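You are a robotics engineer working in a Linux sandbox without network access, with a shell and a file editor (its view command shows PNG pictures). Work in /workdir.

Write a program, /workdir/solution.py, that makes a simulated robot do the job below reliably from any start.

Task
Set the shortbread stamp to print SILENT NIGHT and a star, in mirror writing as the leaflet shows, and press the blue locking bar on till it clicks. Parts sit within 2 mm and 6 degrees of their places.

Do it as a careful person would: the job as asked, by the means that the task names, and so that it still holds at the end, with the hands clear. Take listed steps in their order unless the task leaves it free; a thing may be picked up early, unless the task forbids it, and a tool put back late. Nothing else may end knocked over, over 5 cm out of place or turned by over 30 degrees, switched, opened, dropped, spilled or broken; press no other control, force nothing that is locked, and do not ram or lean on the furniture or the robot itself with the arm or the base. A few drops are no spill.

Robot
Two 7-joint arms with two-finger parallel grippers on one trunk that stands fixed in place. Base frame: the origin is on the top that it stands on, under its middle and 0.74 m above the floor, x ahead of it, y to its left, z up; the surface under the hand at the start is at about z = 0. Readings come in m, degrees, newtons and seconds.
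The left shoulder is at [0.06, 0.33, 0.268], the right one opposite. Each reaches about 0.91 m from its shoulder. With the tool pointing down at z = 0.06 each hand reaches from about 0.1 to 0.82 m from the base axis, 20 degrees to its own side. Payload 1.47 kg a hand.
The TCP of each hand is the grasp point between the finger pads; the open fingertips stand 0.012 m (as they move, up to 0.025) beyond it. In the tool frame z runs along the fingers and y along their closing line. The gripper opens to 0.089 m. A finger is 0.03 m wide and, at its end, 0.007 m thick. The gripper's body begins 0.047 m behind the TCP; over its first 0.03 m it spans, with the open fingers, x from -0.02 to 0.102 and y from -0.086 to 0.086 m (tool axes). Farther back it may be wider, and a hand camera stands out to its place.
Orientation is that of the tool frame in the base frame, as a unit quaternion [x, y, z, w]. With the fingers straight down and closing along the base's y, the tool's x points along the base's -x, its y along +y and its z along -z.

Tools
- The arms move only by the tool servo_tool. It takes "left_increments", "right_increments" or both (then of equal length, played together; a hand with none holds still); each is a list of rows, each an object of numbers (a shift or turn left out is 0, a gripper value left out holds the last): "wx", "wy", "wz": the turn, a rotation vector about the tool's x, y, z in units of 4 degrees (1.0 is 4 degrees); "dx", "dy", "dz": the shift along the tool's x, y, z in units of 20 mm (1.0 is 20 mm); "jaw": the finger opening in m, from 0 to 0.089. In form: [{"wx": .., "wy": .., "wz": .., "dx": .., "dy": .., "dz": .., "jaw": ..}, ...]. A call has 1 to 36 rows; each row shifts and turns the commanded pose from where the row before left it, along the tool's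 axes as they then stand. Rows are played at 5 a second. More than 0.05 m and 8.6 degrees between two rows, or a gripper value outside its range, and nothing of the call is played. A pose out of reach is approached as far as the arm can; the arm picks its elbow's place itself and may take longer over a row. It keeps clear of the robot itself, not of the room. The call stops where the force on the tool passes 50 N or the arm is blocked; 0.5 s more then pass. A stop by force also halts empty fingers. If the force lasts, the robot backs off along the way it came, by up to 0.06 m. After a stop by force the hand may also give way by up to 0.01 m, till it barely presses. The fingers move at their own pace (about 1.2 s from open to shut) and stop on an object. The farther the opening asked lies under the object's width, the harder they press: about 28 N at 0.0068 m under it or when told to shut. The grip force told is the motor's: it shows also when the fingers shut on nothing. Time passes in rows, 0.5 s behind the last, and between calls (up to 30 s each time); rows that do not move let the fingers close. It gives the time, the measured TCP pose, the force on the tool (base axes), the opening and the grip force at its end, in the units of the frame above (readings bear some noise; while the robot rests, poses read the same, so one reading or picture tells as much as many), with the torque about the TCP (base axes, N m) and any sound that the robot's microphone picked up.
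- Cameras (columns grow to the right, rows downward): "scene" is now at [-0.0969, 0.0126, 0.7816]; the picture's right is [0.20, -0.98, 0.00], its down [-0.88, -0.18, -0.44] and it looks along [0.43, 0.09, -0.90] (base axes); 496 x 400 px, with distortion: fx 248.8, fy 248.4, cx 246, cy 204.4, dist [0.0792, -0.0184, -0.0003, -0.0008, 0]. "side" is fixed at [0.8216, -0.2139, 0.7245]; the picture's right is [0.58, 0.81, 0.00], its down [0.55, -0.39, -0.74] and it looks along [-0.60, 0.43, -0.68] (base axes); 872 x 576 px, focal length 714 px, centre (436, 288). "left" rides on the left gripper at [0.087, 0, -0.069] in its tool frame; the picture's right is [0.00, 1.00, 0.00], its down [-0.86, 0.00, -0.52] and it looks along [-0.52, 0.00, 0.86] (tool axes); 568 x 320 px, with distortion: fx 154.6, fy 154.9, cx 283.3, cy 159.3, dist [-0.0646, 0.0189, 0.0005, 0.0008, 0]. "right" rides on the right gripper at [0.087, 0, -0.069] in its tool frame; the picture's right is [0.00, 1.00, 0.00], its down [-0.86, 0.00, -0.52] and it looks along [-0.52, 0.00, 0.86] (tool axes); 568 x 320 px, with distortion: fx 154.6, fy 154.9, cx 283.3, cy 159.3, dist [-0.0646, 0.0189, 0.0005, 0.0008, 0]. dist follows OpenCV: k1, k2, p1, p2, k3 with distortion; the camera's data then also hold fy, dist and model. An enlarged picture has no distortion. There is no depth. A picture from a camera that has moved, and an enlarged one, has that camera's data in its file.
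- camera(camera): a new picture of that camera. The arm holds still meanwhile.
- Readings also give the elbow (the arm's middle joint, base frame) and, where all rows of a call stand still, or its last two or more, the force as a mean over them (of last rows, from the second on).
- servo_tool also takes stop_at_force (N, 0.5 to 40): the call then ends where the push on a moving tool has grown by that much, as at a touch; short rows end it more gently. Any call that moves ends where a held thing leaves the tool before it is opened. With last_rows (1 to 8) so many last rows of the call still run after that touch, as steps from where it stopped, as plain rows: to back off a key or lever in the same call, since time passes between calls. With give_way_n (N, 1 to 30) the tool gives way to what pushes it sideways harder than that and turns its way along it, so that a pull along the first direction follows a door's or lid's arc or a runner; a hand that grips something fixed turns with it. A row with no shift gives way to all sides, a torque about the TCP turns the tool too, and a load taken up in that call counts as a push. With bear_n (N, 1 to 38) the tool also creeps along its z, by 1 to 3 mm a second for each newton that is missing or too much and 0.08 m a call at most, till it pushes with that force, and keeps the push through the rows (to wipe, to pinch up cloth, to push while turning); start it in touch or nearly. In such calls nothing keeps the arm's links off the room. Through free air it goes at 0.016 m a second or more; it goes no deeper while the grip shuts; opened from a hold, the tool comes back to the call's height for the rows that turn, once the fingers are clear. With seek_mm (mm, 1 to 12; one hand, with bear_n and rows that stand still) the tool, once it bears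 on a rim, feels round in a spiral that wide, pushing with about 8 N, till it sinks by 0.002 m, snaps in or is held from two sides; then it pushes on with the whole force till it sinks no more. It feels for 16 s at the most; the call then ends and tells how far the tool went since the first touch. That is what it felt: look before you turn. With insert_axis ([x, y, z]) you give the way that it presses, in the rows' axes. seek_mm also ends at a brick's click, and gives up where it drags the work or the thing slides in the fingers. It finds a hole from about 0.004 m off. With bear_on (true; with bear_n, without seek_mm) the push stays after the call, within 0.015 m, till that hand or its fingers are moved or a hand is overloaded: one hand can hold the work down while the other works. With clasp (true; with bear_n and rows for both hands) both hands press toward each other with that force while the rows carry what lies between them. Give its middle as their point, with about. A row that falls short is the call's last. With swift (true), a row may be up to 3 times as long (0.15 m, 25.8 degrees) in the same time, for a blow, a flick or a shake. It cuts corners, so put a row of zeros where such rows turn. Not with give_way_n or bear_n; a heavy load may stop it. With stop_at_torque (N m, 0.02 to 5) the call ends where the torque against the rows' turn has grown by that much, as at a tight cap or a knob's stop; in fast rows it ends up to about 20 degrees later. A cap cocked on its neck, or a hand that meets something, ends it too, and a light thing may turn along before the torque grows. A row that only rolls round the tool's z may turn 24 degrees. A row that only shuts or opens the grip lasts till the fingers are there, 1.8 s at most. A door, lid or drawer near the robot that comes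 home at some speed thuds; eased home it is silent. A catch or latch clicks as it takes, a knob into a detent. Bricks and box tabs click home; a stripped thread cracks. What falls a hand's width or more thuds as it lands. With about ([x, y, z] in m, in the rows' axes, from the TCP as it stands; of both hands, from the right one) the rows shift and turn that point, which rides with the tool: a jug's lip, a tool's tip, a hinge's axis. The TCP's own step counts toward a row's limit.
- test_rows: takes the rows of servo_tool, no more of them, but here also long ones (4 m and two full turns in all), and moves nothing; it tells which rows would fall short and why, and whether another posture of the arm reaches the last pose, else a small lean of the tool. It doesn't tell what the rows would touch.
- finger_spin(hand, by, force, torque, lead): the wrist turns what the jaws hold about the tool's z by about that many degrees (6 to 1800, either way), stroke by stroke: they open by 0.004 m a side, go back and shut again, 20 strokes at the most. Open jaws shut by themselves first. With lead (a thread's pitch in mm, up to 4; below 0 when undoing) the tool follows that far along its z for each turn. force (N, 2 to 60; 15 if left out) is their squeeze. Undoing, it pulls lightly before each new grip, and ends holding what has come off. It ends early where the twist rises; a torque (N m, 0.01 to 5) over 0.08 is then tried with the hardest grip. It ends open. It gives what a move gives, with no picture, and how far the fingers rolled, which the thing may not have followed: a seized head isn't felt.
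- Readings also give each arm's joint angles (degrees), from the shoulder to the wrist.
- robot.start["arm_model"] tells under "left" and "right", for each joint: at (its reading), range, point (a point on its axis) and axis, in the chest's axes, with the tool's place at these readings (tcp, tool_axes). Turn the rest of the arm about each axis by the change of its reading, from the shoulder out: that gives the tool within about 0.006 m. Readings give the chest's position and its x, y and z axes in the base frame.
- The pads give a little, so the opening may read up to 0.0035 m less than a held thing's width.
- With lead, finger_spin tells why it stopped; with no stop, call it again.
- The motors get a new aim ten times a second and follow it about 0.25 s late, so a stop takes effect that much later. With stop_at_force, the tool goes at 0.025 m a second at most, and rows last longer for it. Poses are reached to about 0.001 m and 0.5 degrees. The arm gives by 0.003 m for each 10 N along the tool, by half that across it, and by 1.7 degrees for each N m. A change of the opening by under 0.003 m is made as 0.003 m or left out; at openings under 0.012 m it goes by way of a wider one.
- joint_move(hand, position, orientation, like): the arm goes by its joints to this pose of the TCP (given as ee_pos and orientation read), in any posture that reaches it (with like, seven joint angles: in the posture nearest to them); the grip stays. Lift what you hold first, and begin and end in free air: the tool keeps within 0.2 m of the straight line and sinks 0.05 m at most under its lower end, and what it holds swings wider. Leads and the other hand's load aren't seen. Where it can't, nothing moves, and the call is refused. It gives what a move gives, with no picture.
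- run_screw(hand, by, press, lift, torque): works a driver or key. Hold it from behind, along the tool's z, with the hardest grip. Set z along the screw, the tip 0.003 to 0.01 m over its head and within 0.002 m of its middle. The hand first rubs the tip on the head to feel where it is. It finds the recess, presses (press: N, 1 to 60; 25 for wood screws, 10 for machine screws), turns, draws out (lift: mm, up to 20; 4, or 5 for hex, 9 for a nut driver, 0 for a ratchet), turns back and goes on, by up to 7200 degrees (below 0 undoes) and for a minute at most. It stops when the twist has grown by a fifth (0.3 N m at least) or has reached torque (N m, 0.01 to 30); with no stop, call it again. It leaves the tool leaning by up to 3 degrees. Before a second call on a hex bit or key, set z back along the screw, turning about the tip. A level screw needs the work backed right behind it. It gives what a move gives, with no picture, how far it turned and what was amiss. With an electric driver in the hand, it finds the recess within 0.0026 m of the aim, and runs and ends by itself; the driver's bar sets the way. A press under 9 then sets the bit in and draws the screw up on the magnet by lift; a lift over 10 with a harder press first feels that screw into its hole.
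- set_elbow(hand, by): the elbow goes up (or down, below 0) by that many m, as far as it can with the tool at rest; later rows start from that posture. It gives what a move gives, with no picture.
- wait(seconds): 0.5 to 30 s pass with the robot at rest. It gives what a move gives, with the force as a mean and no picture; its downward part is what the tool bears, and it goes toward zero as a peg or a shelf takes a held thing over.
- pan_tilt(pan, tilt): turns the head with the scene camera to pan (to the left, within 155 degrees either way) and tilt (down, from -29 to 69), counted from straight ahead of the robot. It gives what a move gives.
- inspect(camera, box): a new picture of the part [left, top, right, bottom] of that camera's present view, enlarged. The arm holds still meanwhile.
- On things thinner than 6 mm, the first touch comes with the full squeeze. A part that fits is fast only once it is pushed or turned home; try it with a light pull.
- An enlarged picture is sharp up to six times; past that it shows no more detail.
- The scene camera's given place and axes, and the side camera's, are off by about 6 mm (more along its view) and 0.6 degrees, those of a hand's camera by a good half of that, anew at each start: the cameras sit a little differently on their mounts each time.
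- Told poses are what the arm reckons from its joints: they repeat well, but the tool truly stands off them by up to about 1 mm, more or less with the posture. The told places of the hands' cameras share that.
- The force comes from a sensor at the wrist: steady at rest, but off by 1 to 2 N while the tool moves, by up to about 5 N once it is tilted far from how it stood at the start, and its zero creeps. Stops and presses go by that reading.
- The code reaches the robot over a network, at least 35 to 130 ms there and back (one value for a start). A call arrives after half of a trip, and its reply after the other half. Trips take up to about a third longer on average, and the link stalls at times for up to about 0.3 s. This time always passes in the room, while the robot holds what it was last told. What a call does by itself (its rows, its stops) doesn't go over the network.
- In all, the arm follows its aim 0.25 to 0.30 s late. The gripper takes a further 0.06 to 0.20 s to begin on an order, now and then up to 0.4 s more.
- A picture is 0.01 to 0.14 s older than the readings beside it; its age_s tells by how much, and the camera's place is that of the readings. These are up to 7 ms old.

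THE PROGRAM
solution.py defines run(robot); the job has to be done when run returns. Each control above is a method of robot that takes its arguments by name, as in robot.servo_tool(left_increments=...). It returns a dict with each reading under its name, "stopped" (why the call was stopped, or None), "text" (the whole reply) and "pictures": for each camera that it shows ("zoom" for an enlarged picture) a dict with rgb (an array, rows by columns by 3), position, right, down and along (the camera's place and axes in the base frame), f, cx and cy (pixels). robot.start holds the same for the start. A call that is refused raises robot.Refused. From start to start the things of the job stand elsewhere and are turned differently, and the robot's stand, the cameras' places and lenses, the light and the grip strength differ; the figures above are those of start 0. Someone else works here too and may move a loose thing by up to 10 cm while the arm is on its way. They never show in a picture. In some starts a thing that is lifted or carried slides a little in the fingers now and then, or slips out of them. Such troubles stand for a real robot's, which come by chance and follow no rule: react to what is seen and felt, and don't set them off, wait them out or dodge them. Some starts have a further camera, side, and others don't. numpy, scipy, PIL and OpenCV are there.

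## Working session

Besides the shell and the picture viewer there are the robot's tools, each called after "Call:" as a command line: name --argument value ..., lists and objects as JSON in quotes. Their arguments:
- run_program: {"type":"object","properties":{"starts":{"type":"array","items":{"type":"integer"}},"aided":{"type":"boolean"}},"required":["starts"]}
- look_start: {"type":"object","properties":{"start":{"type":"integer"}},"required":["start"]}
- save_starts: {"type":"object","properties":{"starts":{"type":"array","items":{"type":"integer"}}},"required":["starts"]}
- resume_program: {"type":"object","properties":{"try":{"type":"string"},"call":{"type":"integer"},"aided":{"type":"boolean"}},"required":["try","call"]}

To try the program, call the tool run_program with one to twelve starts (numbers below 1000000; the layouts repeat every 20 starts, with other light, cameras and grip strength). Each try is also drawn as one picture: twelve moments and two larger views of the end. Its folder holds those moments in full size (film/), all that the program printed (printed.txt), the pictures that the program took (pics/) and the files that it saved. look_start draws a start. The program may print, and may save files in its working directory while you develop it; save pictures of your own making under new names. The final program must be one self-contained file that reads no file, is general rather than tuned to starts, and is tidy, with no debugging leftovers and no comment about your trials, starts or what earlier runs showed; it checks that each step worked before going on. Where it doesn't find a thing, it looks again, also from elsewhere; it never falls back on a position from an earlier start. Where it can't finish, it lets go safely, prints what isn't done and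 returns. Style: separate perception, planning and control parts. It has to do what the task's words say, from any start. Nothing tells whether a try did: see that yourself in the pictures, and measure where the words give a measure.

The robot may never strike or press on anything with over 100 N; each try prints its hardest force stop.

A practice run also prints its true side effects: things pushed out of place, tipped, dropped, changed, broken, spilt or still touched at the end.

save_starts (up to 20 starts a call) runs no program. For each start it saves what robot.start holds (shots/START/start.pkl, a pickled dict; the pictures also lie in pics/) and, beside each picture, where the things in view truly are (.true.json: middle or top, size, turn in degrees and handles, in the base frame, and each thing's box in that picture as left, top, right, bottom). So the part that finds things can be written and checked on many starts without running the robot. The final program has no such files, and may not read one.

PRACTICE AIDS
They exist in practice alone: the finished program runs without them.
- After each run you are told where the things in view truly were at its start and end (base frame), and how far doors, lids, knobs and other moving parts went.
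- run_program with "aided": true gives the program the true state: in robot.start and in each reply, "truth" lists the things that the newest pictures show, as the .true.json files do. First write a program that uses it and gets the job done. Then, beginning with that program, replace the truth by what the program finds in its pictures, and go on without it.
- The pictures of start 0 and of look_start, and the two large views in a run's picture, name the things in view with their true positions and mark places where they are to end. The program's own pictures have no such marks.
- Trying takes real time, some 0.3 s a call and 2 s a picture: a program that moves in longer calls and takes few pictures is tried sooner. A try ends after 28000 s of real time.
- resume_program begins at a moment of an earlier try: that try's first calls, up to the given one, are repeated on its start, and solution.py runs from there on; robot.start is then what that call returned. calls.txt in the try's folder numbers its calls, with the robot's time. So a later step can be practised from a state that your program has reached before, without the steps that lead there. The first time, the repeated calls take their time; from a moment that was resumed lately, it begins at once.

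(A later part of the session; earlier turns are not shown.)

```bash
cd /workdir && cat src/g_control.py src/h_looking.py
```

```text
# =============================================================================
# Control: the arms
# =============================================================================

class Trouble(Exception):
    """A step did not work out."""


class Link:
    """Calls the robot and keeps its latest readings."""

    def __init__(self, robot):
        self.robot, self.readings = robot, dict(robot.start)

    def call(self, control, **arguments):
        try:
            reply = getattr(self.robot, control)(**arguments)
        except self.robot.Refused as refusal:
            raise Trouble(f"{control} was refused: {refusal}") from refusal
        self.readings.update(reply)
        return reply

    def heard_click(self):
        return bool(re.search(r"heard:.*(snap|click)", self.readings["text"]))


def increments(start, poses):
    rows = []
    for before, after in zip([start] + poses, poses):
        step = inverse(before) @ after
        values = np.concatenate([step[:3, 3] / 0.02, rotvec(step) / 4.0])
        rows.append(dict(zip(("dx", "dy", "dz", "wx", "wy", "wz"), map(float, values))))
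    return rows


@dataclass
class Load:
    """A part between the fingers: its shape, its pose in the tool's axes, and how it was taken."""
    shape: Shape
    held: np.ndarray
    grip: Grip
    origin: np.ndarray


class Arm:
    """One arm with its gripper and its hand camera."""

    def __init__(self, link, name):
        self.link, self.name = link, name
        start = link.robot.start
        chest = from_axes(*np.array(start["chest axes"], float), start["chest position"])
        self.chain = Chain(start["arm_model"][name], chest)
        self.side = np.sign(self.chain.shoulder[1])
        self.lens = start["pictures"][name]
        self.mount_error, self.white, self.calibrated = np.eye(4), 1.0, False
        self.aim, self.load = self.pose, None

    def reading(self, key):
        return np.array(self.link.readings[f"{self.name}_{key}"], float)

    @property
    def pose(self):
        turn = Rotation.from_quat(self.reading("orientation")).as_rotvec(degrees=True)
        return frame(self.reading("ee_pos"), turn)

    @property
    def gap(self):
        return float(self.reading("finger_gap"))

    @property
    def joints(self):
        return self.reading("joint angles")

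    @property
    def yaw(self):
        return hand_angles(self.aim)[0]

    @property
    def holding(self):
        return self.load is not None and self.gap > 5 * MM

    @property
    def load_boxes(self):
        return self.load.shape.solid.at(self.load.held) if self.load else NO_BOXES

    @property
    def parked(self):
        return distance(self.pose, parking_pose(self.side)) < 0.01

    def balls(self, as_parked=False):
        """Balls that cover this arm and its hand, as they stand or as they would when parked."""
        pose, joints = self.pose, self.joints[None]
        if as_parked:
            pose = parking_pose(self.side)
            joints = self.chain.postures([pose])[0]
        hand = apply(pose, [(0, 0, -0.11), (0, 0.04, -0.05), (0, -0.04, -0.05), (0, 0, -0.01), (0.09, 0, -0.08)])
        return np.vstack([self.chain.column, self.chain.balls(joints)[0],
                          np.column_stack([hand, np.full(len(hand), 0.06)])])

    def reaches(self, end):
        """Asks the robot whether the arm can go straight to this pose."""
        rows = increments(self.aim, sweep(self.aim, end, shift=0.03))
        return "fall short" not in self.link.call("test_rows", **{f"{self.name}_increments": rows})["text"]

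    def swing_to(self, pose, posture):
        """Goes to a pose by the joints; False if the robot will not."""
        try:
            reply = self.link.call("joint_move", hand=self.name, position=pose[:3, 3].tolist(), like=posture.tolist(),
                                   orientation=Rotation.from_matrix(pose[:3, :3]).as_quat().tolist())
        except Trouble:
            return False
        self.aim = pose
        self.check_arrival(pose, reply["stopped"])
        return True

    def check_arrival(self, pose, stopped):
        if stopped or distance(self.pose, pose) > 0.01:
            self.aim = self.pose
            raise Trouble(f"the {self.name} arm did not get through: {stopped or 'it fell short'}")

    def play(self, poses, jaw=None, **options):
        """Moves through the poses, one row each; returns why it stopped early, or None."""
        for first in range(0, len(poses), 36):
            part = poses[first:first + 36]
            rows = increments(self.aim, part)
            if jaw is not None:
                rows = [dict(row, jaw=float(jaw)) for row in rows]
            stopped = self.link.call("servo_tool", **{f"{self.name}_increments": rows}, **options)["stopped"]
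            if stopped or "bear_n" in options:
                self.aim = self.pose
            else:
                miss = inverse(part[-1]) @ self.pose
                self.aim = part[-1] @ frame(miss[:3, 3] / 2, rotvec(miss) / 2)
            if stopped:
                return stopped
        return None

    def follow(self, poses):
        """Moves through free air and comes to rest at the last pose."""
        stopped = self.play(poses + poses[-1:])
        if not stopped and distance(self.pose, poses[-1]) > 5 * MM:
            self.aim = self.pose
            stopped = self.play(sweep(self.aim, poses[-1], 0.01) + poses[-1:])
        self.check_arrival(poses[-1], stopped)

    def move(self, end, shift=ROW_SHIFT):
        self.follow(sweep(self.aim, end, shift))

    def feel_toward(self, end, shift, force):
        """Moves slowly till the end or a touch; returns how far short it stopped."""
        self.play(sweep(self.aim, end, shift=shift) + [end], stop_at_force=force)
        return distance(self.pose, end)

    def set_jaw(self, gap):
        self.play([self.aim], gap)

    def sight_lines(self, points):
        """Points of the room in the camera's picture plane at unit depth."""
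        seen = apply(inverse(self.pose @ CAMERA_IN_TOOL @ self.mount_error), points)
        return seen[..., :2] / np.maximum(seen[..., 2:], 0.02)

    def half_field(self, zoom):
        return np.array(self.lens["rgb"].shape[1::-1]) / (2 * zoom * self.lens["f"])

    def enlarge(self, middle, zoom, blockers):
        """An enlarged picture from the hand camera around a point of its picture plane."""
        lens, box = self.lens, []
        k1, k2 = lens.get("dist", (0, 0))[:2]
        middle = np.clip(middle, -self.half_field(1) + self.half_field(zoom), self.half_field(1) - self.half_field(zoom))
        for corner in (middle - self.half_field(zoom), middle + self.half_field(zoom)):
            r2 = min(corner @ corner, 3.0)
            pixel = np.array([lens["cx"], lens["cy"]]) + lens["f"] * corner * (1 + k1 * r2 + k2 * r2 ** 2)
            box += [int(round(v)) for v in np.clip(pixel, 0, lens["rgb"].shape[1::-1])]
        picture = self.link.call("inspect", camera=self.name, box=box)["pictures"]["zoom"]
        view = View(picture, self.mount_error, self.white)
        view.blockers = finger_boxes(self.gap - MM).at(self.pose) + blockers
        return view

    def snap(self, target, zoom, blockers=NO_BOXES):
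        return self.enlarge(self.sight_lines(target), zoom, blockers + self.load_boxes.at(self.pose))

    def snap_load(self, zoom):
        return self.enlarge(self.sight_lines(apply(self.pose @ self.load.held, TILE_MIDDLE)), zoom, NO_BOXES)

    def cover(self, points, zoom):
        """Overlapping enlarged pictures that together show these points of the room."""
        lines, half = np.clip(self.sight_lines(points), -self.half_field(1), self.half_field(1)), self.half_field(zoom)
        low, high = lines.min(axis=0), lines.max(axis=0)
        counts = np.ceil((high - low) / (1.8 * half)).astype(int)
        middles = [a + (b - a) * (np.arange(n) + 0.5) / n for a, b, n in zip(low, high, counts)]
        return [self.enlarge(np.array(middle), zoom, ROBOT_FEET) for middle in itertools.product(*middles)]


class Cell:
    """The two arms and what is known of the scene. One arm works while the other is parked."""

    def __init__(self, robot):
        self.link = Link(robot)
        self.arms = [Arm(self.link, name) for name in ("right", "left")]
        self.scene = Scene()
        self.avoided = []

    def other(self, arm):
        return self.arms[arm is self.arms[0]]

    def arms_for(self, point):
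        """Both arms, the one that is better placed for this point first."""
        return sorted(self.arms, key=lambda arm: self.effort(arm, point))

    @staticmethod
    def effort(arm, point):
        return abs(point[1] - 0.25 * arm.side) + 0.25 * arm.parked

    def room(self, arm, things):
        return Room(arm.chain, things, self.other(arm).balls(as_parked=True), self.avoided)

    def _go(self, arm, goals, jaw):
        room = Room(arm.chain, BELOW_TRAVEL + self.scene.standing(), self.other(arm).balls())
        roomy = (goal for goal in goals if room.admits([goal], jaw or arm.gap, arm.load_boxes))
        if not any(self._swing(arm, room, goal) for goal in itertools.islice(roomy, 4)):
            return False
        if jaw and abs(arm.gap - jaw) > 2 * MM:
            arm.set_jaw(jaw)
        return True

    @staticmethod
    def _swing(arm, room, goal):
        def gets_to(pose, posture):
            if arm.swing_to(pose, posture):
                return True
            straight = room.admits(sweep(arm.aim, pose), arm.gap, arm.load_boxes) and arm.reaches(pose)
            if straight:
                arm.move(pose)
            return straight

        stops = list(stops_between(arm.aim, goal, arm.side))
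        while route := room.route(arm.joints, goal, stops, arm.gap, arm.load_boxes):
            refused = next((pose for pose, posture in route if not gets_to(pose, posture)), None)
            if refused is None or refused is goal:
                return refused is None
            stops = [stop for stop in stops if stop is not refused]
        return False

    def park(self, arm):
        return arm.parked or self._go(arm, [parking_pose(arm.side)], SETTING_GRIPS[0].opening)

    def park_both(self):
        first, second = self.arms
        return all([self.park(first) or self.park(second) and self.park(first), self.park(second)])

    def travel(self, arm, goals, jaw=None):
        """Takes the arm to the first of these tool poses that it can get to; says whether it could."""
        return self.park(self.other(arm)) and self._go(arm, goals, jaw)


# =============================================================================
# Control: looking round
# =============================================================================

FARTHEST_ACROSS = -0.04


class Scout:
    """Moves the hand cameras about and keeps the scene up to date."""

    def __init__(self, cell):
        self.cell, self.scene = cell, cell.scene
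        self.side_steps = itertools.cycle((0.09, 0.05, 0.115))

    def survey(self):
        """Finds everything on the table anew, each time from other places."""
        scene, aside, stations = self.scene, next(self.side_steps), []
        if not any(arm.parked for arm in self.cell.arms):
            self.cell.park_both()
        arms = sorted(self.cell.arms, key=lambda arm: arm.parked)
        if scene.plate is None or not self.review():
            self.search_plate(arms)
            if scene.filled and not self.review():
                raise Trouble("the plate could not be made out")
        for arm in arms:
            if not arm.calibrated:
                self.calibrate(arm)
            stations.append(self.overview(arm, aside))
        board = find_board(stations)
        if board is None:
            raise Trouble("the board was not found")
        scene.board, scene.leaflet = board, find_leaflet(stations, board)
        scene.bar = find_bar(stations, scene)
        scene.tiles, doubtful, scene.clutter = find_tiles(stations, scene)
        for spot in sorted(doubtful, key=lambda spot: self.cell.effort(arms[1], spot)):
            self.examine(spot)

    def search_plate(self, arms):
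        for out, arm in itertools.product((FARTHEST_ACROSS, 0.2), arms):
            if self.cell.travel(arm, overview_points(out * arm.side, arm.side), SETTING_GRIPS[0].opening):
                fit = find_plate(arm.cover(work_area(out * arm.side, arm.side), 2.8), self.scene.filled, ROUGHLY_LEVEL)
                if fit:
                    self.scene.plate = levelled(fit.pose, PLATE_TOP)
                    return
        raise Trouble("the stamp plate was not found")

    def calibrate(self, arm):
        """Learns how the hand camera sits and which colour cast it has, from four views of the plate."""
        middle, sightings = self.scene.plate[:3, 3], []
        for yaw, pitch in ((-90, 0), (180, 20), (90, -5), (0, 15)):
            goals = [viewpoint(middle, 0.24, yaw * arm.side + turn, pitch, 15) for turn in (0, 20, -20, 40, -40)]
            if self.cell.travel(arm, goals):
                view = arm.snap(middle, 2.2)
                fit = find_plate([view], self.scene.filled, FREE)
                if fit:
                    sightings.append((view.told, inverse(view.pose) @ fit.pose))
                    white = white_of(view, fit.pose)
        if len(sightings) >= 3:
            error, plate, spread = fit_mount(sightings, self.scene.plate)
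            if spread < 0.8 * MM:
                arm.mount_error, arm.white, arm.calibrated, self.scene.plate = error, white, True, plate
                return
        self.scene.plate = None
        raise Trouble(f"the {arm.name} camera could not be set by the plate")

    def overview(self, arm, aside):
        """Pictures of this arm's half of the board, from one place."""
        middle = self.scene.board.poses[0] if len(self.scene.board.poses) else self.scene.plate
        y = arm.side * max(arm.side * middle[1, 3] + aside, FARTHEST_ACROSS)
        if not self.cell.travel(arm, overview_points(y, arm.side), SETTING_GRIPS[0].opening):
            raise Trouble(f"the {arm.name} arm found no place to look from")
        return arm.cover(work_area(y, arm.side), 4.3)

    def visit(self, point, goals):
        """The arm that has gone to one of these viewpoints of a point, or None."""
        return next((arm for arm in self.cell.arms_for(point) if self.cell.travel(arm, goals(arm))), None)

    def examine(self, spot):
        """Takes close looks at a spot and adds the tile that is there to the scene."""
        scene, views, tile = self.scene, [], None
        while tile is None and len(views) < 3:
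            arm = self.visit(spot, lambda arm: close_viewpoints(spot, arm.yaw, views))
            if arm:
                views.append(arm.snap(spot, 5, scene.board))
            if arm and len(views) == 1:
                tile = upright_tile(views, foot_under(spot, views[0], scene.level_under(spot)), 0.75)
            elif views:
                tile = study_tile(views, spot, scene)
            if not arm:
                break
        known = [other.middle for other in scene.tiles]
        if tile and not is_near(tile.middle, known, 0.015):
            scene.tiles.append(tile)
        elif not is_near(spot, known, 0.022) and scene.stamp().distance_to(spot[None])[0] > 0.012:
            scene.clutter += Boxes.spanning(block(24, 24, -12, 12) + spot)

    def review(self):
        """Keeps as filled only the slots whose tiles are seen to sit right; False if the plate is gone."""
        scene, seated = self.scene, set()
        for side in (-90, 90):
            middle, yaw = scene.plate[:3, 3], heading_of(scene.plate) + side
            arm = self.visit(middle, lambda arm: (viewpoint(middle, 0.23, yaw + turn, -5, 22)
                                                  for turn in (0, 20, -20, 40, -40)))
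            if arm:
                views = arm.cover(Boxes.spanning(block(180, 110, 0, 17)).at(scene.plate).corners(), 3.6)
                fit = track_plate(views, scene.plate, scene.filled) or find_plate(views, scene.filled)
                if fit is None:
                    return False
                scene.plate = levelled(fit.pose, PLATE_TOP)
                seated |= {slot for slot in scene.filled - seated if is_seated(views, fit.pose, slot)}
                if seated == scene.filled:
                    break
        scene.filled = seated
        return True
```

```bash
cd /workdir && cat src/i_handling.py src/j_job.py; cat t_held.py; cat dev.py
```

```text
# =============================================================================
# Control: taking, setting down and pressing
# =============================================================================

SEATED_WITHIN = 1.7 * MM
SEARCH_RADII = np.array([0.7, 1.2, 1.8, 2.4]) * MM
PRESS_FORCES = (12, 17, 22, 27, 32)


class Handler:
    """Works the tiles and the bar with the fingers."""

    def __init__(self, cell):
        self.cell, self.scene = cell, cell.scene

    def hover_over(self, arm, pose, opening):
        if not self.cell.travel(arm, [hover(pose, opening, arm.load_boxes)], None if arm.load else opening):
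            self.cell.avoided.append(pose)
            raise Trouble(f"the {arm.name} arm found no way to its work")

    def take_tile(self, arm, tile, grip):
        """Looks at a tile once more and picks it up; False if the grip must be planned again."""
        self.hover_over(arm, tile.pose @ grip.tool, grip.opening)
        found = track_tile(arm.snap(tile.middle, 5, self.scene.board), tile)
        if found is None:
            raise Trouble("a tile is not where it was")
        planned, tile.pose = tile.pose, found
        if not self.still_fits(arm, planned, tile.pose, grip, self.scene.solids(but=tile)):
            return False
        self.grasp(arm, TILE_SHAPES[tile.letter], tile.pose, grip)
        self.scene.tiles.remove(tile)
        return True

    def take_bar(self, arm, grip):
        """Looks at the bar once more and picks it up; False if the grip must be planned again."""
        planned = self.scene.bar
        self.hover_over(arm, planned @ grip.tool, grip.opening)
        fit = track_bar([arm.snap(planned[:3, 3], 1.6)], planned, (1, 1, 1.5 * MM, 2, 2, 90))
        if fit is None:
            raise Trouble("the bar is not where it was")
        self.scene.bar = fit.pose
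        if not self.still_fits(arm, planned, fit.pose, grip, self.scene.solids(but=fit.pose)):
            return False
        self.grasp(arm, BAR, fit.pose, grip)
        self.scene.bar = None
        return True

    def still_fits(self, arm, planned, found, grip, things):
        """Whether the grip that was planned also suits the part as it is found."""
        pose = found @ grip.tool
        if distance(planned, found) > 4 * MM or angle_between(planned, found) > 8:
            return False
        if self.cell.room(arm, things).lets_in(pose, grip.opening) and arm.reaches(pose):
            return True
        self.cell.avoided.append(pose)
        return False

    def grasp(self, arm, shape, part, grip):
        pose = part @ grip.tool
        arm.move(backed(pose, 0.018))
        if arm.feel_toward(pose, 5 * MM, 5) < 2.5 * MM:
            arm.set_jaw(0)
            if abs(arm.gap - grip.width) < 3 * MM:
                held = inverse(grip.tool)
                held[[0, 2], 3] = (inverse(arm.pose) @ part)[[0, 2], 3]
                arm.load = Load(shape, held, grip, pose)
                arm.move(raised(pose, arm.gap, arm.load_boxes))
                return
            arm.set_jaw(grip.opening)
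        self.cell.avoided.append(pose)
        raise Trouble("the fingers did not get hold of the part")

    def release(self, arm):
        opening, arm.load = arm.load.grip.opening, None
        arm.set_jaw(opening)
        self.withdraw(arm)

    @staticmethod
    def withdraw(arm):
        """Draws the hand out along the fingers and up to travel height."""
        if distance(raised(arm.aim, arm.gap, arm.load_boxes), arm.aim) > 2 * MM:
            out = backed(arm.aim, 0.018)
            arm.follow(sweep(arm.aim, out, 0.009) + sweep(out, hover(arm.aim, arm.gap, arm.load_boxes), 0.02))

    def put_down(self, arm, pose):
        """Lowers the load to this tool pose, or till it touches, and lets it go."""
        self.hover_over(arm, pose, arm.load.grip.opening)
        arm.move(backed(pose, 0.018))
        arm.feel_toward(shifted(pose, -MM * Z), 2.5 * MM, 3)
        self.release(arm)

    def sight_plate(self, view):
        """The plate's pose as this close view shows it."""
        fit = track_plate([view], self.scene.plate, self.scene.filled)
        if fit is None:
            raise Trouble("the plate is not where it was")
        self.scene.plate = levelled(fit.pose, PLATE_TOP)
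        return fit.pose

    def insert(self, arm, seat, depth, zoom):
        """Brings the load over its seat in the plate, measures both there, and feels it in."""
        scene, load = self.scene, arm.load
        self.hover_over(arm, scene.plate @ seat @ inverse(load.held), load.grip.opening)
        for _ in range(3):
            if not arm.holding:
                raise Trouble("the part has slipped out of the fingers")
            held = track_held(arm.snap_load(zoom), load.shape, arm.pose, load.held)
            load.held = load.held if held is None else held
            goal = self.sight_plate(arm.snap(apply(scene.plate, 0.6 * seat[:3, 3]), 2.2)) @ seat @ inverse(load.held)
            if self.feel_in(arm, goal, depth):
                return
            self.withdraw(arm)
        raise Trouble("the part would not go into its place")

    @staticmethod
    def feel_in(arm, goal, depth):
        """Lowers the load gently; if it lands on a rim, circles under a light push till it drops in."""
        def is_down():
            return arm.pose[2, 3] - goal[2, 3] < SEATED_WITHIN

        for height in (8 * MM, 2.5 * MM):
            arm.move(shifted(goal, (depth + height) * Z), shift=8 * MM)
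        arm.feel_toward(shifted(goal, -1.5 * MM * Z), MM, 2)
        for radius in SEARCH_RADII:
            if is_down() or not arm.holding:
                break
            centre = shifted(goal, (arm.pose[2, 3] - goal[2, 3]) * Z)
            angles = np.linspace(0, 2 * np.pi, 11) + radius / MM * 3
            ring = [shifted(centre, radius * np.array([np.cos(a), np.sin(a), 0])) for a in angles]
            arm.play([centre, *ring, centre, centre], bear_n=2.5)
        return arm.holding and is_down()

    def set_tile(self, arm, slot, seat):
        self.insert(arm, seat, POCKET_DEPTH, 6)
        self.scene.filled.add(slot)
        self.release(arm)
        view = arm.snap(apply(self.scene.plate, 0.7 * slot.mouth), 2.5)
        if not is_seated([view], self.sight_plate(view), slot):
            raise Trouble(f"tile {slot.letter} is not seen to sit in its pocket")

    def press_bar(self, arm, seat):
        """Sets the bar on its pegs and presses, harder and harder, till it clicks."""
        self.insert(arm, seat, PEG_HEIGHT, 1.5)
        for force in PRESS_FORCES:
            arm.play([arm.aim] * 12, bear_n=force)
            if self.cell.link.heard_click():
                self.scene.locked = True
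                self.release(arm)
                return
        raise Trouble("the bar did not click")

    def recover(self):
        """Brings the hands clear, and puts a part that is still held back where it was taken."""
        for arm in self.cell.arms:
            if not arm.holding:
                arm.load = None
            self.withdraw(arm)
            if arm.load:
                self.put_down(arm, arm.load.origin)

    def let_go(self):
        """Sets a part that is still held down on whatever is under it, and parks the arms."""
        for arm in self.cell.arms:
            if arm.holding:
                arm.feel_toward(shifted(arm.aim, -arm.load_boxes.at(arm.aim).lowest() * Z), 5 * MM, 3)
                self.release(arm)
            arm.load = None
            self.withdraw(arm)
        self.cell.park_both()


# =============================================================================
# The job
# =============================================================================

MOST_FRUITLESS_ROUNDS, MOST_FRUITLESS_STEPS = 7, 12


class Job:
    """Sets the top row, then the bottom row, then locks the bar; after any trouble it looks round anew."""

    def __init__(self, robot):
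        self.cell = Cell(robot)
        self.scene, self.scout, self.handler = self.cell.scene, Scout(self.cell), Handler(self.cell)

    def run(self):
        most_filled = fruitless = 0
        while not self.scene.locked and fruitless < MOST_FRUITLESS_ROUNDS:
            try:
                self.handler.recover()
                self.scout.survey()
                self.work()
            except Trouble as trouble:
                print(f"Trouble: {trouble}.")
                fruitless = 0 if len(self.scene.filled) > most_filled else fruitless + 1
                most_filled = max(most_filled, len(self.scene.filled))
        try:
            self.handler.let_go()
        except Trouble as trouble:
            print(f"The arms are not parked: {trouble}.")
        self.report()

    def report(self):
        if self.scene.locked:
            print("The stamp is set and its bar has clicked home.")
        else:
            letters = " ".join(slot.letter for slot in self.scene.open_slots()) or "none"
            print(f"Not done: the bar is not locked. Tiles that are not set: {letters}.")

    def work(self):
        fruitless = 0
        while not self.scene.locked:
            slots = self.scene.open_slots()
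            row = [slot for slot in slots if slot.row == slots[0].row]
            if not ((self.set_a_tile(row) or self.turn_a_tile(row)) if slots else self.lock_the_bar()):
                self.cell.avoided.clear()
                raise Trouble(f"no way was found to set {' '.join(s.letter for s in row) or 'the bar'}")
            fruitless = fruitless + 1 if self.scene.open_slots() == slots else 0
            if fruitless > MOST_FRUITLESS_STEPS:
                raise Trouble("the work is not getting on")

    def by_effort(self, tiles):
        """Every pairing of an arm and a tile, the handiest first."""
        return sorted(itertools.product(self.cell.arms, tiles), key=lambda pair: self.cell.effort(pair[0], pair[1].middle))

    def set_a_tile(self, row):
        """Takes one standing tile straight to its slot in this row, if any can go that way."""
        scene = self.scene
        for arm, tile in self.by_effort([tile for tile in scene.tiles if tile.upright]):
            room = self.cell.room(arm, scene.solids(but=tile))
            for slot in row:
                if slot.letter == tile.letter and scene.is_clear(slot, but=tile):
                    move = direct_move(room, arm.aim, tile.pose, SETTING_GRIPS, scene.plate, slot.seats)
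                    if move:
                        if self.handler.take_tile(arm, tile, move[0]):
                            self.handler.set_tile(arm, slot, move[1])
                        return True
        return False

    def turn_a_tile(self, row):
        """Stands up, turns or shifts one tile so that this row can go on."""
        for tiles in tiles_to_turn(self.scene, row):
            for arm, tile in self.by_effort(tiles):
                rooms = {each: self.cell.room(each, self.scene.solids(but=tile)) for each in self.cell.arms}
                next_holds = setting_holds(rooms.values(), self.scene, tile)
                move = turning_move(rooms[arm], tile, free_spots(self.scene, tile), next_holds)
                if move:
                    grip, down = move
                    if self.handler.take_tile(arm, tile, grip):
                        self.handler.put_down(arm, down)
                        self.scout.examine(apply(down @ inverse(grip.tool), TILE_MIDDLE))
                    return True
        return False

    def lock_the_bar(self):
        scene = self.scene
        if not self.scout.review() or scene.open_slots():
            raise Trouble("the tiles are not all seen to sit right")
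        if scene.bar is None:
            raise Trouble("the bar was not found")
        for arm in self.cell.arms_for(scene.bar[:3, 3]):
            room = self.cell.room(arm, scene.solids(but=scene.bar))
            move = direct_move(room, arm.aim, scene.bar, BAR_GRIPS, scene.plate, BAR_SEATS)
            if move:
                if self.handler.take_bar(arm, move[0]):
                    self.handler.press_bar(arm, move[1])
                return True
        return False


def run(robot):
    Job(robot).run()
import dev,sys; dev.load(); from dev import *
def cases():
    for run,k,v,letter,tool,held,old,goal,end,ok in pickle.load(open('data/held.pk','rb')):
        view=object.__new__(View); view.__dict__.update(v); view.rgb=view.smooth; view.blockers=Boxes(**v['blockers'])
        yield run,k,view,letter,tool,held,old,goal,end,ok
def free_fit(view,shape,tool,held):
    sight=unit(held[:3,3]-CAMERA_IN_TOOL[:3,3]); across=np.cross(Y,sight)*-1
    fits=[]
    for slide,pitch in itertools.product(np.arange(-1,8,1.0)*MM,(0,-7,7)):
        start=tool@shifted(frame(held[:3,3])@turned(Y,pitch)@shifted(held,-held[:3,3]),slide*Z*1.4)
        f=fit_outline([view],shape,start,1.5*MM,(3*MM,0.6*MM,3*MM,0.2,3,0.3),tool[:3,:3])
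        fits.append(f)
    f=max(fits,key=lambda f:f.support)
    return fit_outline([view],shape,f.pose,MM,(3*MM,0.6*MM,3*MM,0.2,3,0.3),tool[:3,:3])
if __name__=='__main__':
  for run,k,view,letter,tool,held,old,goal,end,ok in cases():
    shape=TILE_SHAPES[letter]
    f=free_fit(view,shape,tool,held); h=inverse(tool)@f.pose
    so=fit_outline([view],shape,tool@old,0.3*MM,(1e-6,)*3+(1e-3,)*3).support
    true=inverse(end)@goal@old
    P=lambda h:'%5.1f %5.1f %5.1f p%5.1f'%(*h[:3,3]*1e3,rotvec(h@inverse(held))[1])
    print(run[4:],'%3d'%k,letter,'prior',P(held)[:17],'| old',P(old),'%.2f'%so,'| free',P(h),'%.2f'%f.support,'| felt',P(true)[:17],'' if ok else 'FAIL')
import pickle,glob,time,sys,os
from show import sheet
def load(*extra):
    for n in sorted(glob.glob('/workdir/src/[a-z]_*.py'))+list(extra): exec(compile(open(n).read(),n,'exec'),globals())
    np.set_printoptions(precision=3,suppress=True,linewidth=200)
def draw(view,shape,pose,sc=1,im=None,col=(255,0,0)):
    if im is None: im=cv2.resize(np.clip(view.rgb,0,255).astype('u1'),None,fx=sc,fy=sc,interpolation=cv2.INTER_CUBIC)
    _,_,px,_=visible_edges(view,shape,pose)
    for p in (px+0.5)*sc-0.5: cv2.circle(im,(int(p[0]*16),int(p[1]*16)),12,col,-1,cv2.LINE_AA,4)
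    return im
def read(run,most=900):
    d=glob.glob(f'/workdir/runs/{run}*')[0] if not os.path.isdir(run) else run
    f=open(d+'/rec.pk','rb'); start=pickle.load(f); calls=[]
    while len(calls)<most:
        try: calls.append(pickle.load(f))
        except Exception: break
    return start,calls
class Diverged(BaseException): pass
class Replay:
    class Refused(Exception): pass
    def __init__(s,run,strict=False): s.start,s.calls=read(run); s.k=0; s.strict=strict
    def __getattr__(s,name):
        def call(**a):
            if s.k>=len(s.calls): raise Diverged('end')
            n,b,r=s.calls[s.k]
            if n!=name or (set(a)!=set(b)): raise Diverged(f'{s.k}: {name} vs {n}')
            s.k+=1
            if isinstance(r,str): raise s.Refused(r)
            return r
        return call
def zooms(calls): return [(k,a['camera'],r['pictures']['zoom']) for k,(n,a,r) in enumerate(calls) if n=='inspect']
def rel(A,B): D=inverse(A)@B; return np.r_[D[:3,3]*1e3,rotvec(D)]
```

```bash
cd /workdir && python3 t_held.py
```

```text
start18  52 S prior   0.2   0.0  33.5 | old  -0.4  -0.6  33.5 p -0.4 0.76 | free  -0.5  -0.7  33.5 p -0.5 0.77 | felt  -0.3  -0.1  33.3 
start18  68 N prior   0.1  -0.0  32.9 | old  -0.6   0.3  32.6 p -0.6 0.72 | free  -0.5   0.3  32.5 p -0.7 0.72 | felt  -0.9  -0.1  32.6 
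start18  86 L prior   0.1  -0.0  32.9 | old   0.0   0.5  36.3 p  1.1 0.73 | free   2.5   0.3  34.0 p  1.8 0.73 | felt   0.8   0.4  34.7 
start18 102 I prior  -0.0   0.0  33.4 | old  -0.4  -0.3  33.8 p -0.0 0.75 | free  -0.5  -0.3  34.0 p  0.2 0.75 | felt  -0.1  -0.5  33.1 
start18 118 E prior  -0.6  -0.0  33.0 | old   0.3   0.1  32.9 p -0.3 0.72 | free   0.1   0.1  33.6 p  0.5 0.73 | felt   0.0  -0.3  32.9 
start18 135 T prior  -0.2  -0.0  33.3 | old   0.3  -0.2  34.7 p  0.6 0.72 | free   0.4  -0.2  34.6 p  0.3 0.73 | felt   0.1   0.2  33.8 
start18 151 I prior   0.0   0.0  32.9 | old   0.6  -0.3  33.2 p -0.3 0.77 | free   0.3  -0.2  33.6 p  0.2 0.78 | felt   0.4  -0.2  32.7 
start18 167 H prior   0.3   0.0  33.2 | old  -0.2  -0.3  33.2 p -0.9 0.70 | free  -0.2  -0.2  33.2 p -0.9 0.71 | felt  -0.2  -0.3  33.1 
start18 185 G prior  -0.5  -0.0  33.6 | old  -0.8   0.3  33.3 p -0.1 0.71 | free  -1.6   0.3  33.7 p -0.9 0.70 | felt  -1.2   0.1  33.2 
start18 206 N prior   0.0  -0.0  32.8 | old  -0.1  -0.1  32.9 p -0.9 0.47 | free  -2.5  -1.1  36.2 p -0.5 0.75 | felt   0.1   0.7  35.2 FAIL
start18 216 N prior  -0.1  -0.1  32.9 | old   0.2  -0.8  32.6 p -0.4 0.57 | free  -1.0  -1.0  34.6 p  1.3 0.68 | felt  -1.3  -0.9  37.9 FAIL
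start18 226 N prior   0.2  -0.8  32.6 | old   0.8  -1.1  35.0 p  5.9 0.60 | free  -2.6  -0.8  36.1 p  0.8 0.78 | felt  -1.0  -1.2  39.5 FAIL
start18 270 N prior   0.5  -0.0  33.0 | old  -0.3   0.1  33.2 p  4.1 0.57 | free  -1.5  -0.6  33.4 p -0.2 0.80 | felt  -0.6  -0.3  33.5 
start18 301 T prior  -0.3   0.0  32.9 | old  -0.9  -0.6  33.0 p -0.5 0.73 | free  -1.1  -0.6  33.4 p  0.1 0.73 | felt  -1.0  -0.5  33.2 
start17  60 N prior  -0.4  -0.0  33.2 | old  -0.3   0.6  33.5 p -0.6 0.75 | free  -0.3   0.7  33.6 p -0.4 0.75 | felt  -0.7   1.2  33.3 
start17  76 S prior  -0.3  -0.0  33.2 | old  -0.3   0.6  33.3 p -0.7 0.81 | free  -0.4   0.7  33.5 p -0.6 0.81 | felt  -1.2   0.7  41.1 FAIL
start17  86 S prior  -0.3   0.6  33.3 | old   0.6   0.5  41.9 p -0.1 0.82 | free   1.1   0.5  41.2 p -0.8 0.82 | felt   1.1   0.2  40.8 
start17 103 I prior  -0.3  -0.0  32.7 | old   0.9   0.1  32.4 p -2.1 0.85 | free   1.1   0.1  32.2 p -1.8 0.86 | felt   0.5   0.7  32.8 
start17 120 T prior   0.4   0.0  33.1 | old  -0.4  -0.7  33.2 p -1.5 0.64 | free  -0.5  -0.7  33.3 p -1.5 0.64 | felt  -0.6  -1.2  33.6 
start17 137 L prior   0.5  -0.0  33.1 | old   1.0   0.1  33.1 p -0.1 0.85 | free   1.6  -0.0  32.2 p -0.8 0.86 | felt   0.4   0.9  34.8 
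start17 279 E prior   0.2  -0.0  32.7 | old   1.5   0.1  33.1 p  0.7 0.86 | free   2.5   0.1  31.6 p -0.6 0.87 | felt   1.0   0.6  32.6 
start17 295 G prior  -0.0   0.0  33.2 | old  -0.4  -0.5  33.3 p -1.4 0.47 | free   2.4  -0.8  31.8 p  0.6 0.60 | felt  -0.4  -0.7  33.1 
start17 312 N prior  -0.0  -0.0  32.9 | old  -0.4  -0.4  35.8 p -2.4 0.51 | free  -1.0  -0.6  38.6 p  7.2 0.56 | felt   0.0  -0.5  34.6 
start17 350 I prior   0.2  -0.0  32.8 | old   0.6  -0.1  33.8 p -0.0 0.84 | free   1.7  -0.2  31.7 p -2.8 0.89 | felt   0.3  -0.2  32.5 
start17 367 T prior  -0.4   0.0  33.4 | old  -0.1  -0.3  33.5 p -8.6 0.49 | free  -2.5  -0.3  34.2 p -0.3 0.67 | felt   1.2  -0.2  34.9 
start17 422 * prior   0.1   0.0  33.1 | old   0.0  -0.1  35.4 p -0.2 0.51 | free   0.3  -0.5  35.2 p  0.1 0.57 | felt   0.3  -0.5  34.4 
start17 453 H prior   0.1   0.0  33.2 | old  -0.6  -0.5  33.4 p -0.7 0.54 | free  -0.8  -0.8  33.8 p -0.6 0.60 | felt  -0.6  -0.6  33.5 
start9  66 N prior  -0.5   0.0  33.3 | old  -1.3   0.2  33.4 p -0.4 0.78 | free  -1.5   0.1  33.5 p -0.4 0.78 | felt  -1.5   0.6  32.9 
start9  84 T prior  -0.3   0.0  33.4 | old  -1.1   0.6  33.5 p -0.9 0.71 | free  -2.4   0.9  36.1 p  2.8 0.74 | felt  -0.9   0.2  33.4 
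start9 100 E prior  -0.0  -0.0  33.1 | old   0.0  -0.6  33.0 p -0.4 0.65 | free  -0.5  -0.6  33.9 p  0.3 0.67 | felt   0.0  -0.6  33.1 
start9 116 I prior   0.2   0.0  33.1 | old   0.8  -0.6  34.5 p  7.6 0.53 | free  -2.3  -0.5  34.5 p  0.1 0.70 | felt  -0.0  -0.1  35.2 
start9 149 L prior   0.1   0.0  33.1 | old  -0.8   0.3  33.1 p -1.8 0.82 | free  -1.2   0.3  33.7 p -1.3 0.81 | felt  -1.0   0.0  33.2 
start9 182 S prior  -0.7  -0.0  33.4 | old  -0.9   0.0  33.5 p -0.8 0.82 | free  -1.0  -0.0  33.7 p -0.7 0.82 | felt  -1.2   0.1  33.6 
start9 198 G prior  -0.5  -0.0  33.1 | old  -0.1  -0.1  33.2 p -0.8 0.64 | free  -0.1  -0.1  33.3 p -0.7 0.64 | felt  -0.9  -0.2  33.2 
start9 216 H prior  -0.4  -0.0  32.8 | old  -0.8   0.4  32.9 p -1.1 0.63 | free  -0.8   0.2  33.0 p -1.1 0.65 | felt  -1.4   0.3  33.0 
start9 232 T prior  -0.2  -0.0  32.9 | old  -0.5  -0.6  32.7 p  0.1 0.64 | free  -2.0  -0.7  34.6 p  1.4 0.70 | felt  -0.3  -0.7  32.6 
start9 284 I prior  -0.4   0.0  32.9 | old  -0.4  -0.7  32.7 p  0.8 0.60 | free  -1.7  -0.9  33.8 p  0.4 0.70 | felt  -0.6  -0.7  33.3 
start9 322 * prior  -0.1  -0.0  32.7 | old  -0.4   0.2  32.9 p -0.1 0.79 | free  -0.9   0.2  33.7 p  0.9 0.84 | felt  -0.1   0.5  32.8 
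start9 358 N prior  -0.1   0.0  33.1 | old  -0.6  -0.0  33.3 p -0.3 0.75 | free  -0.8  -0.0  33.6 p -0.1 0.76 | felt  -1.0   0.1  33.4 
```

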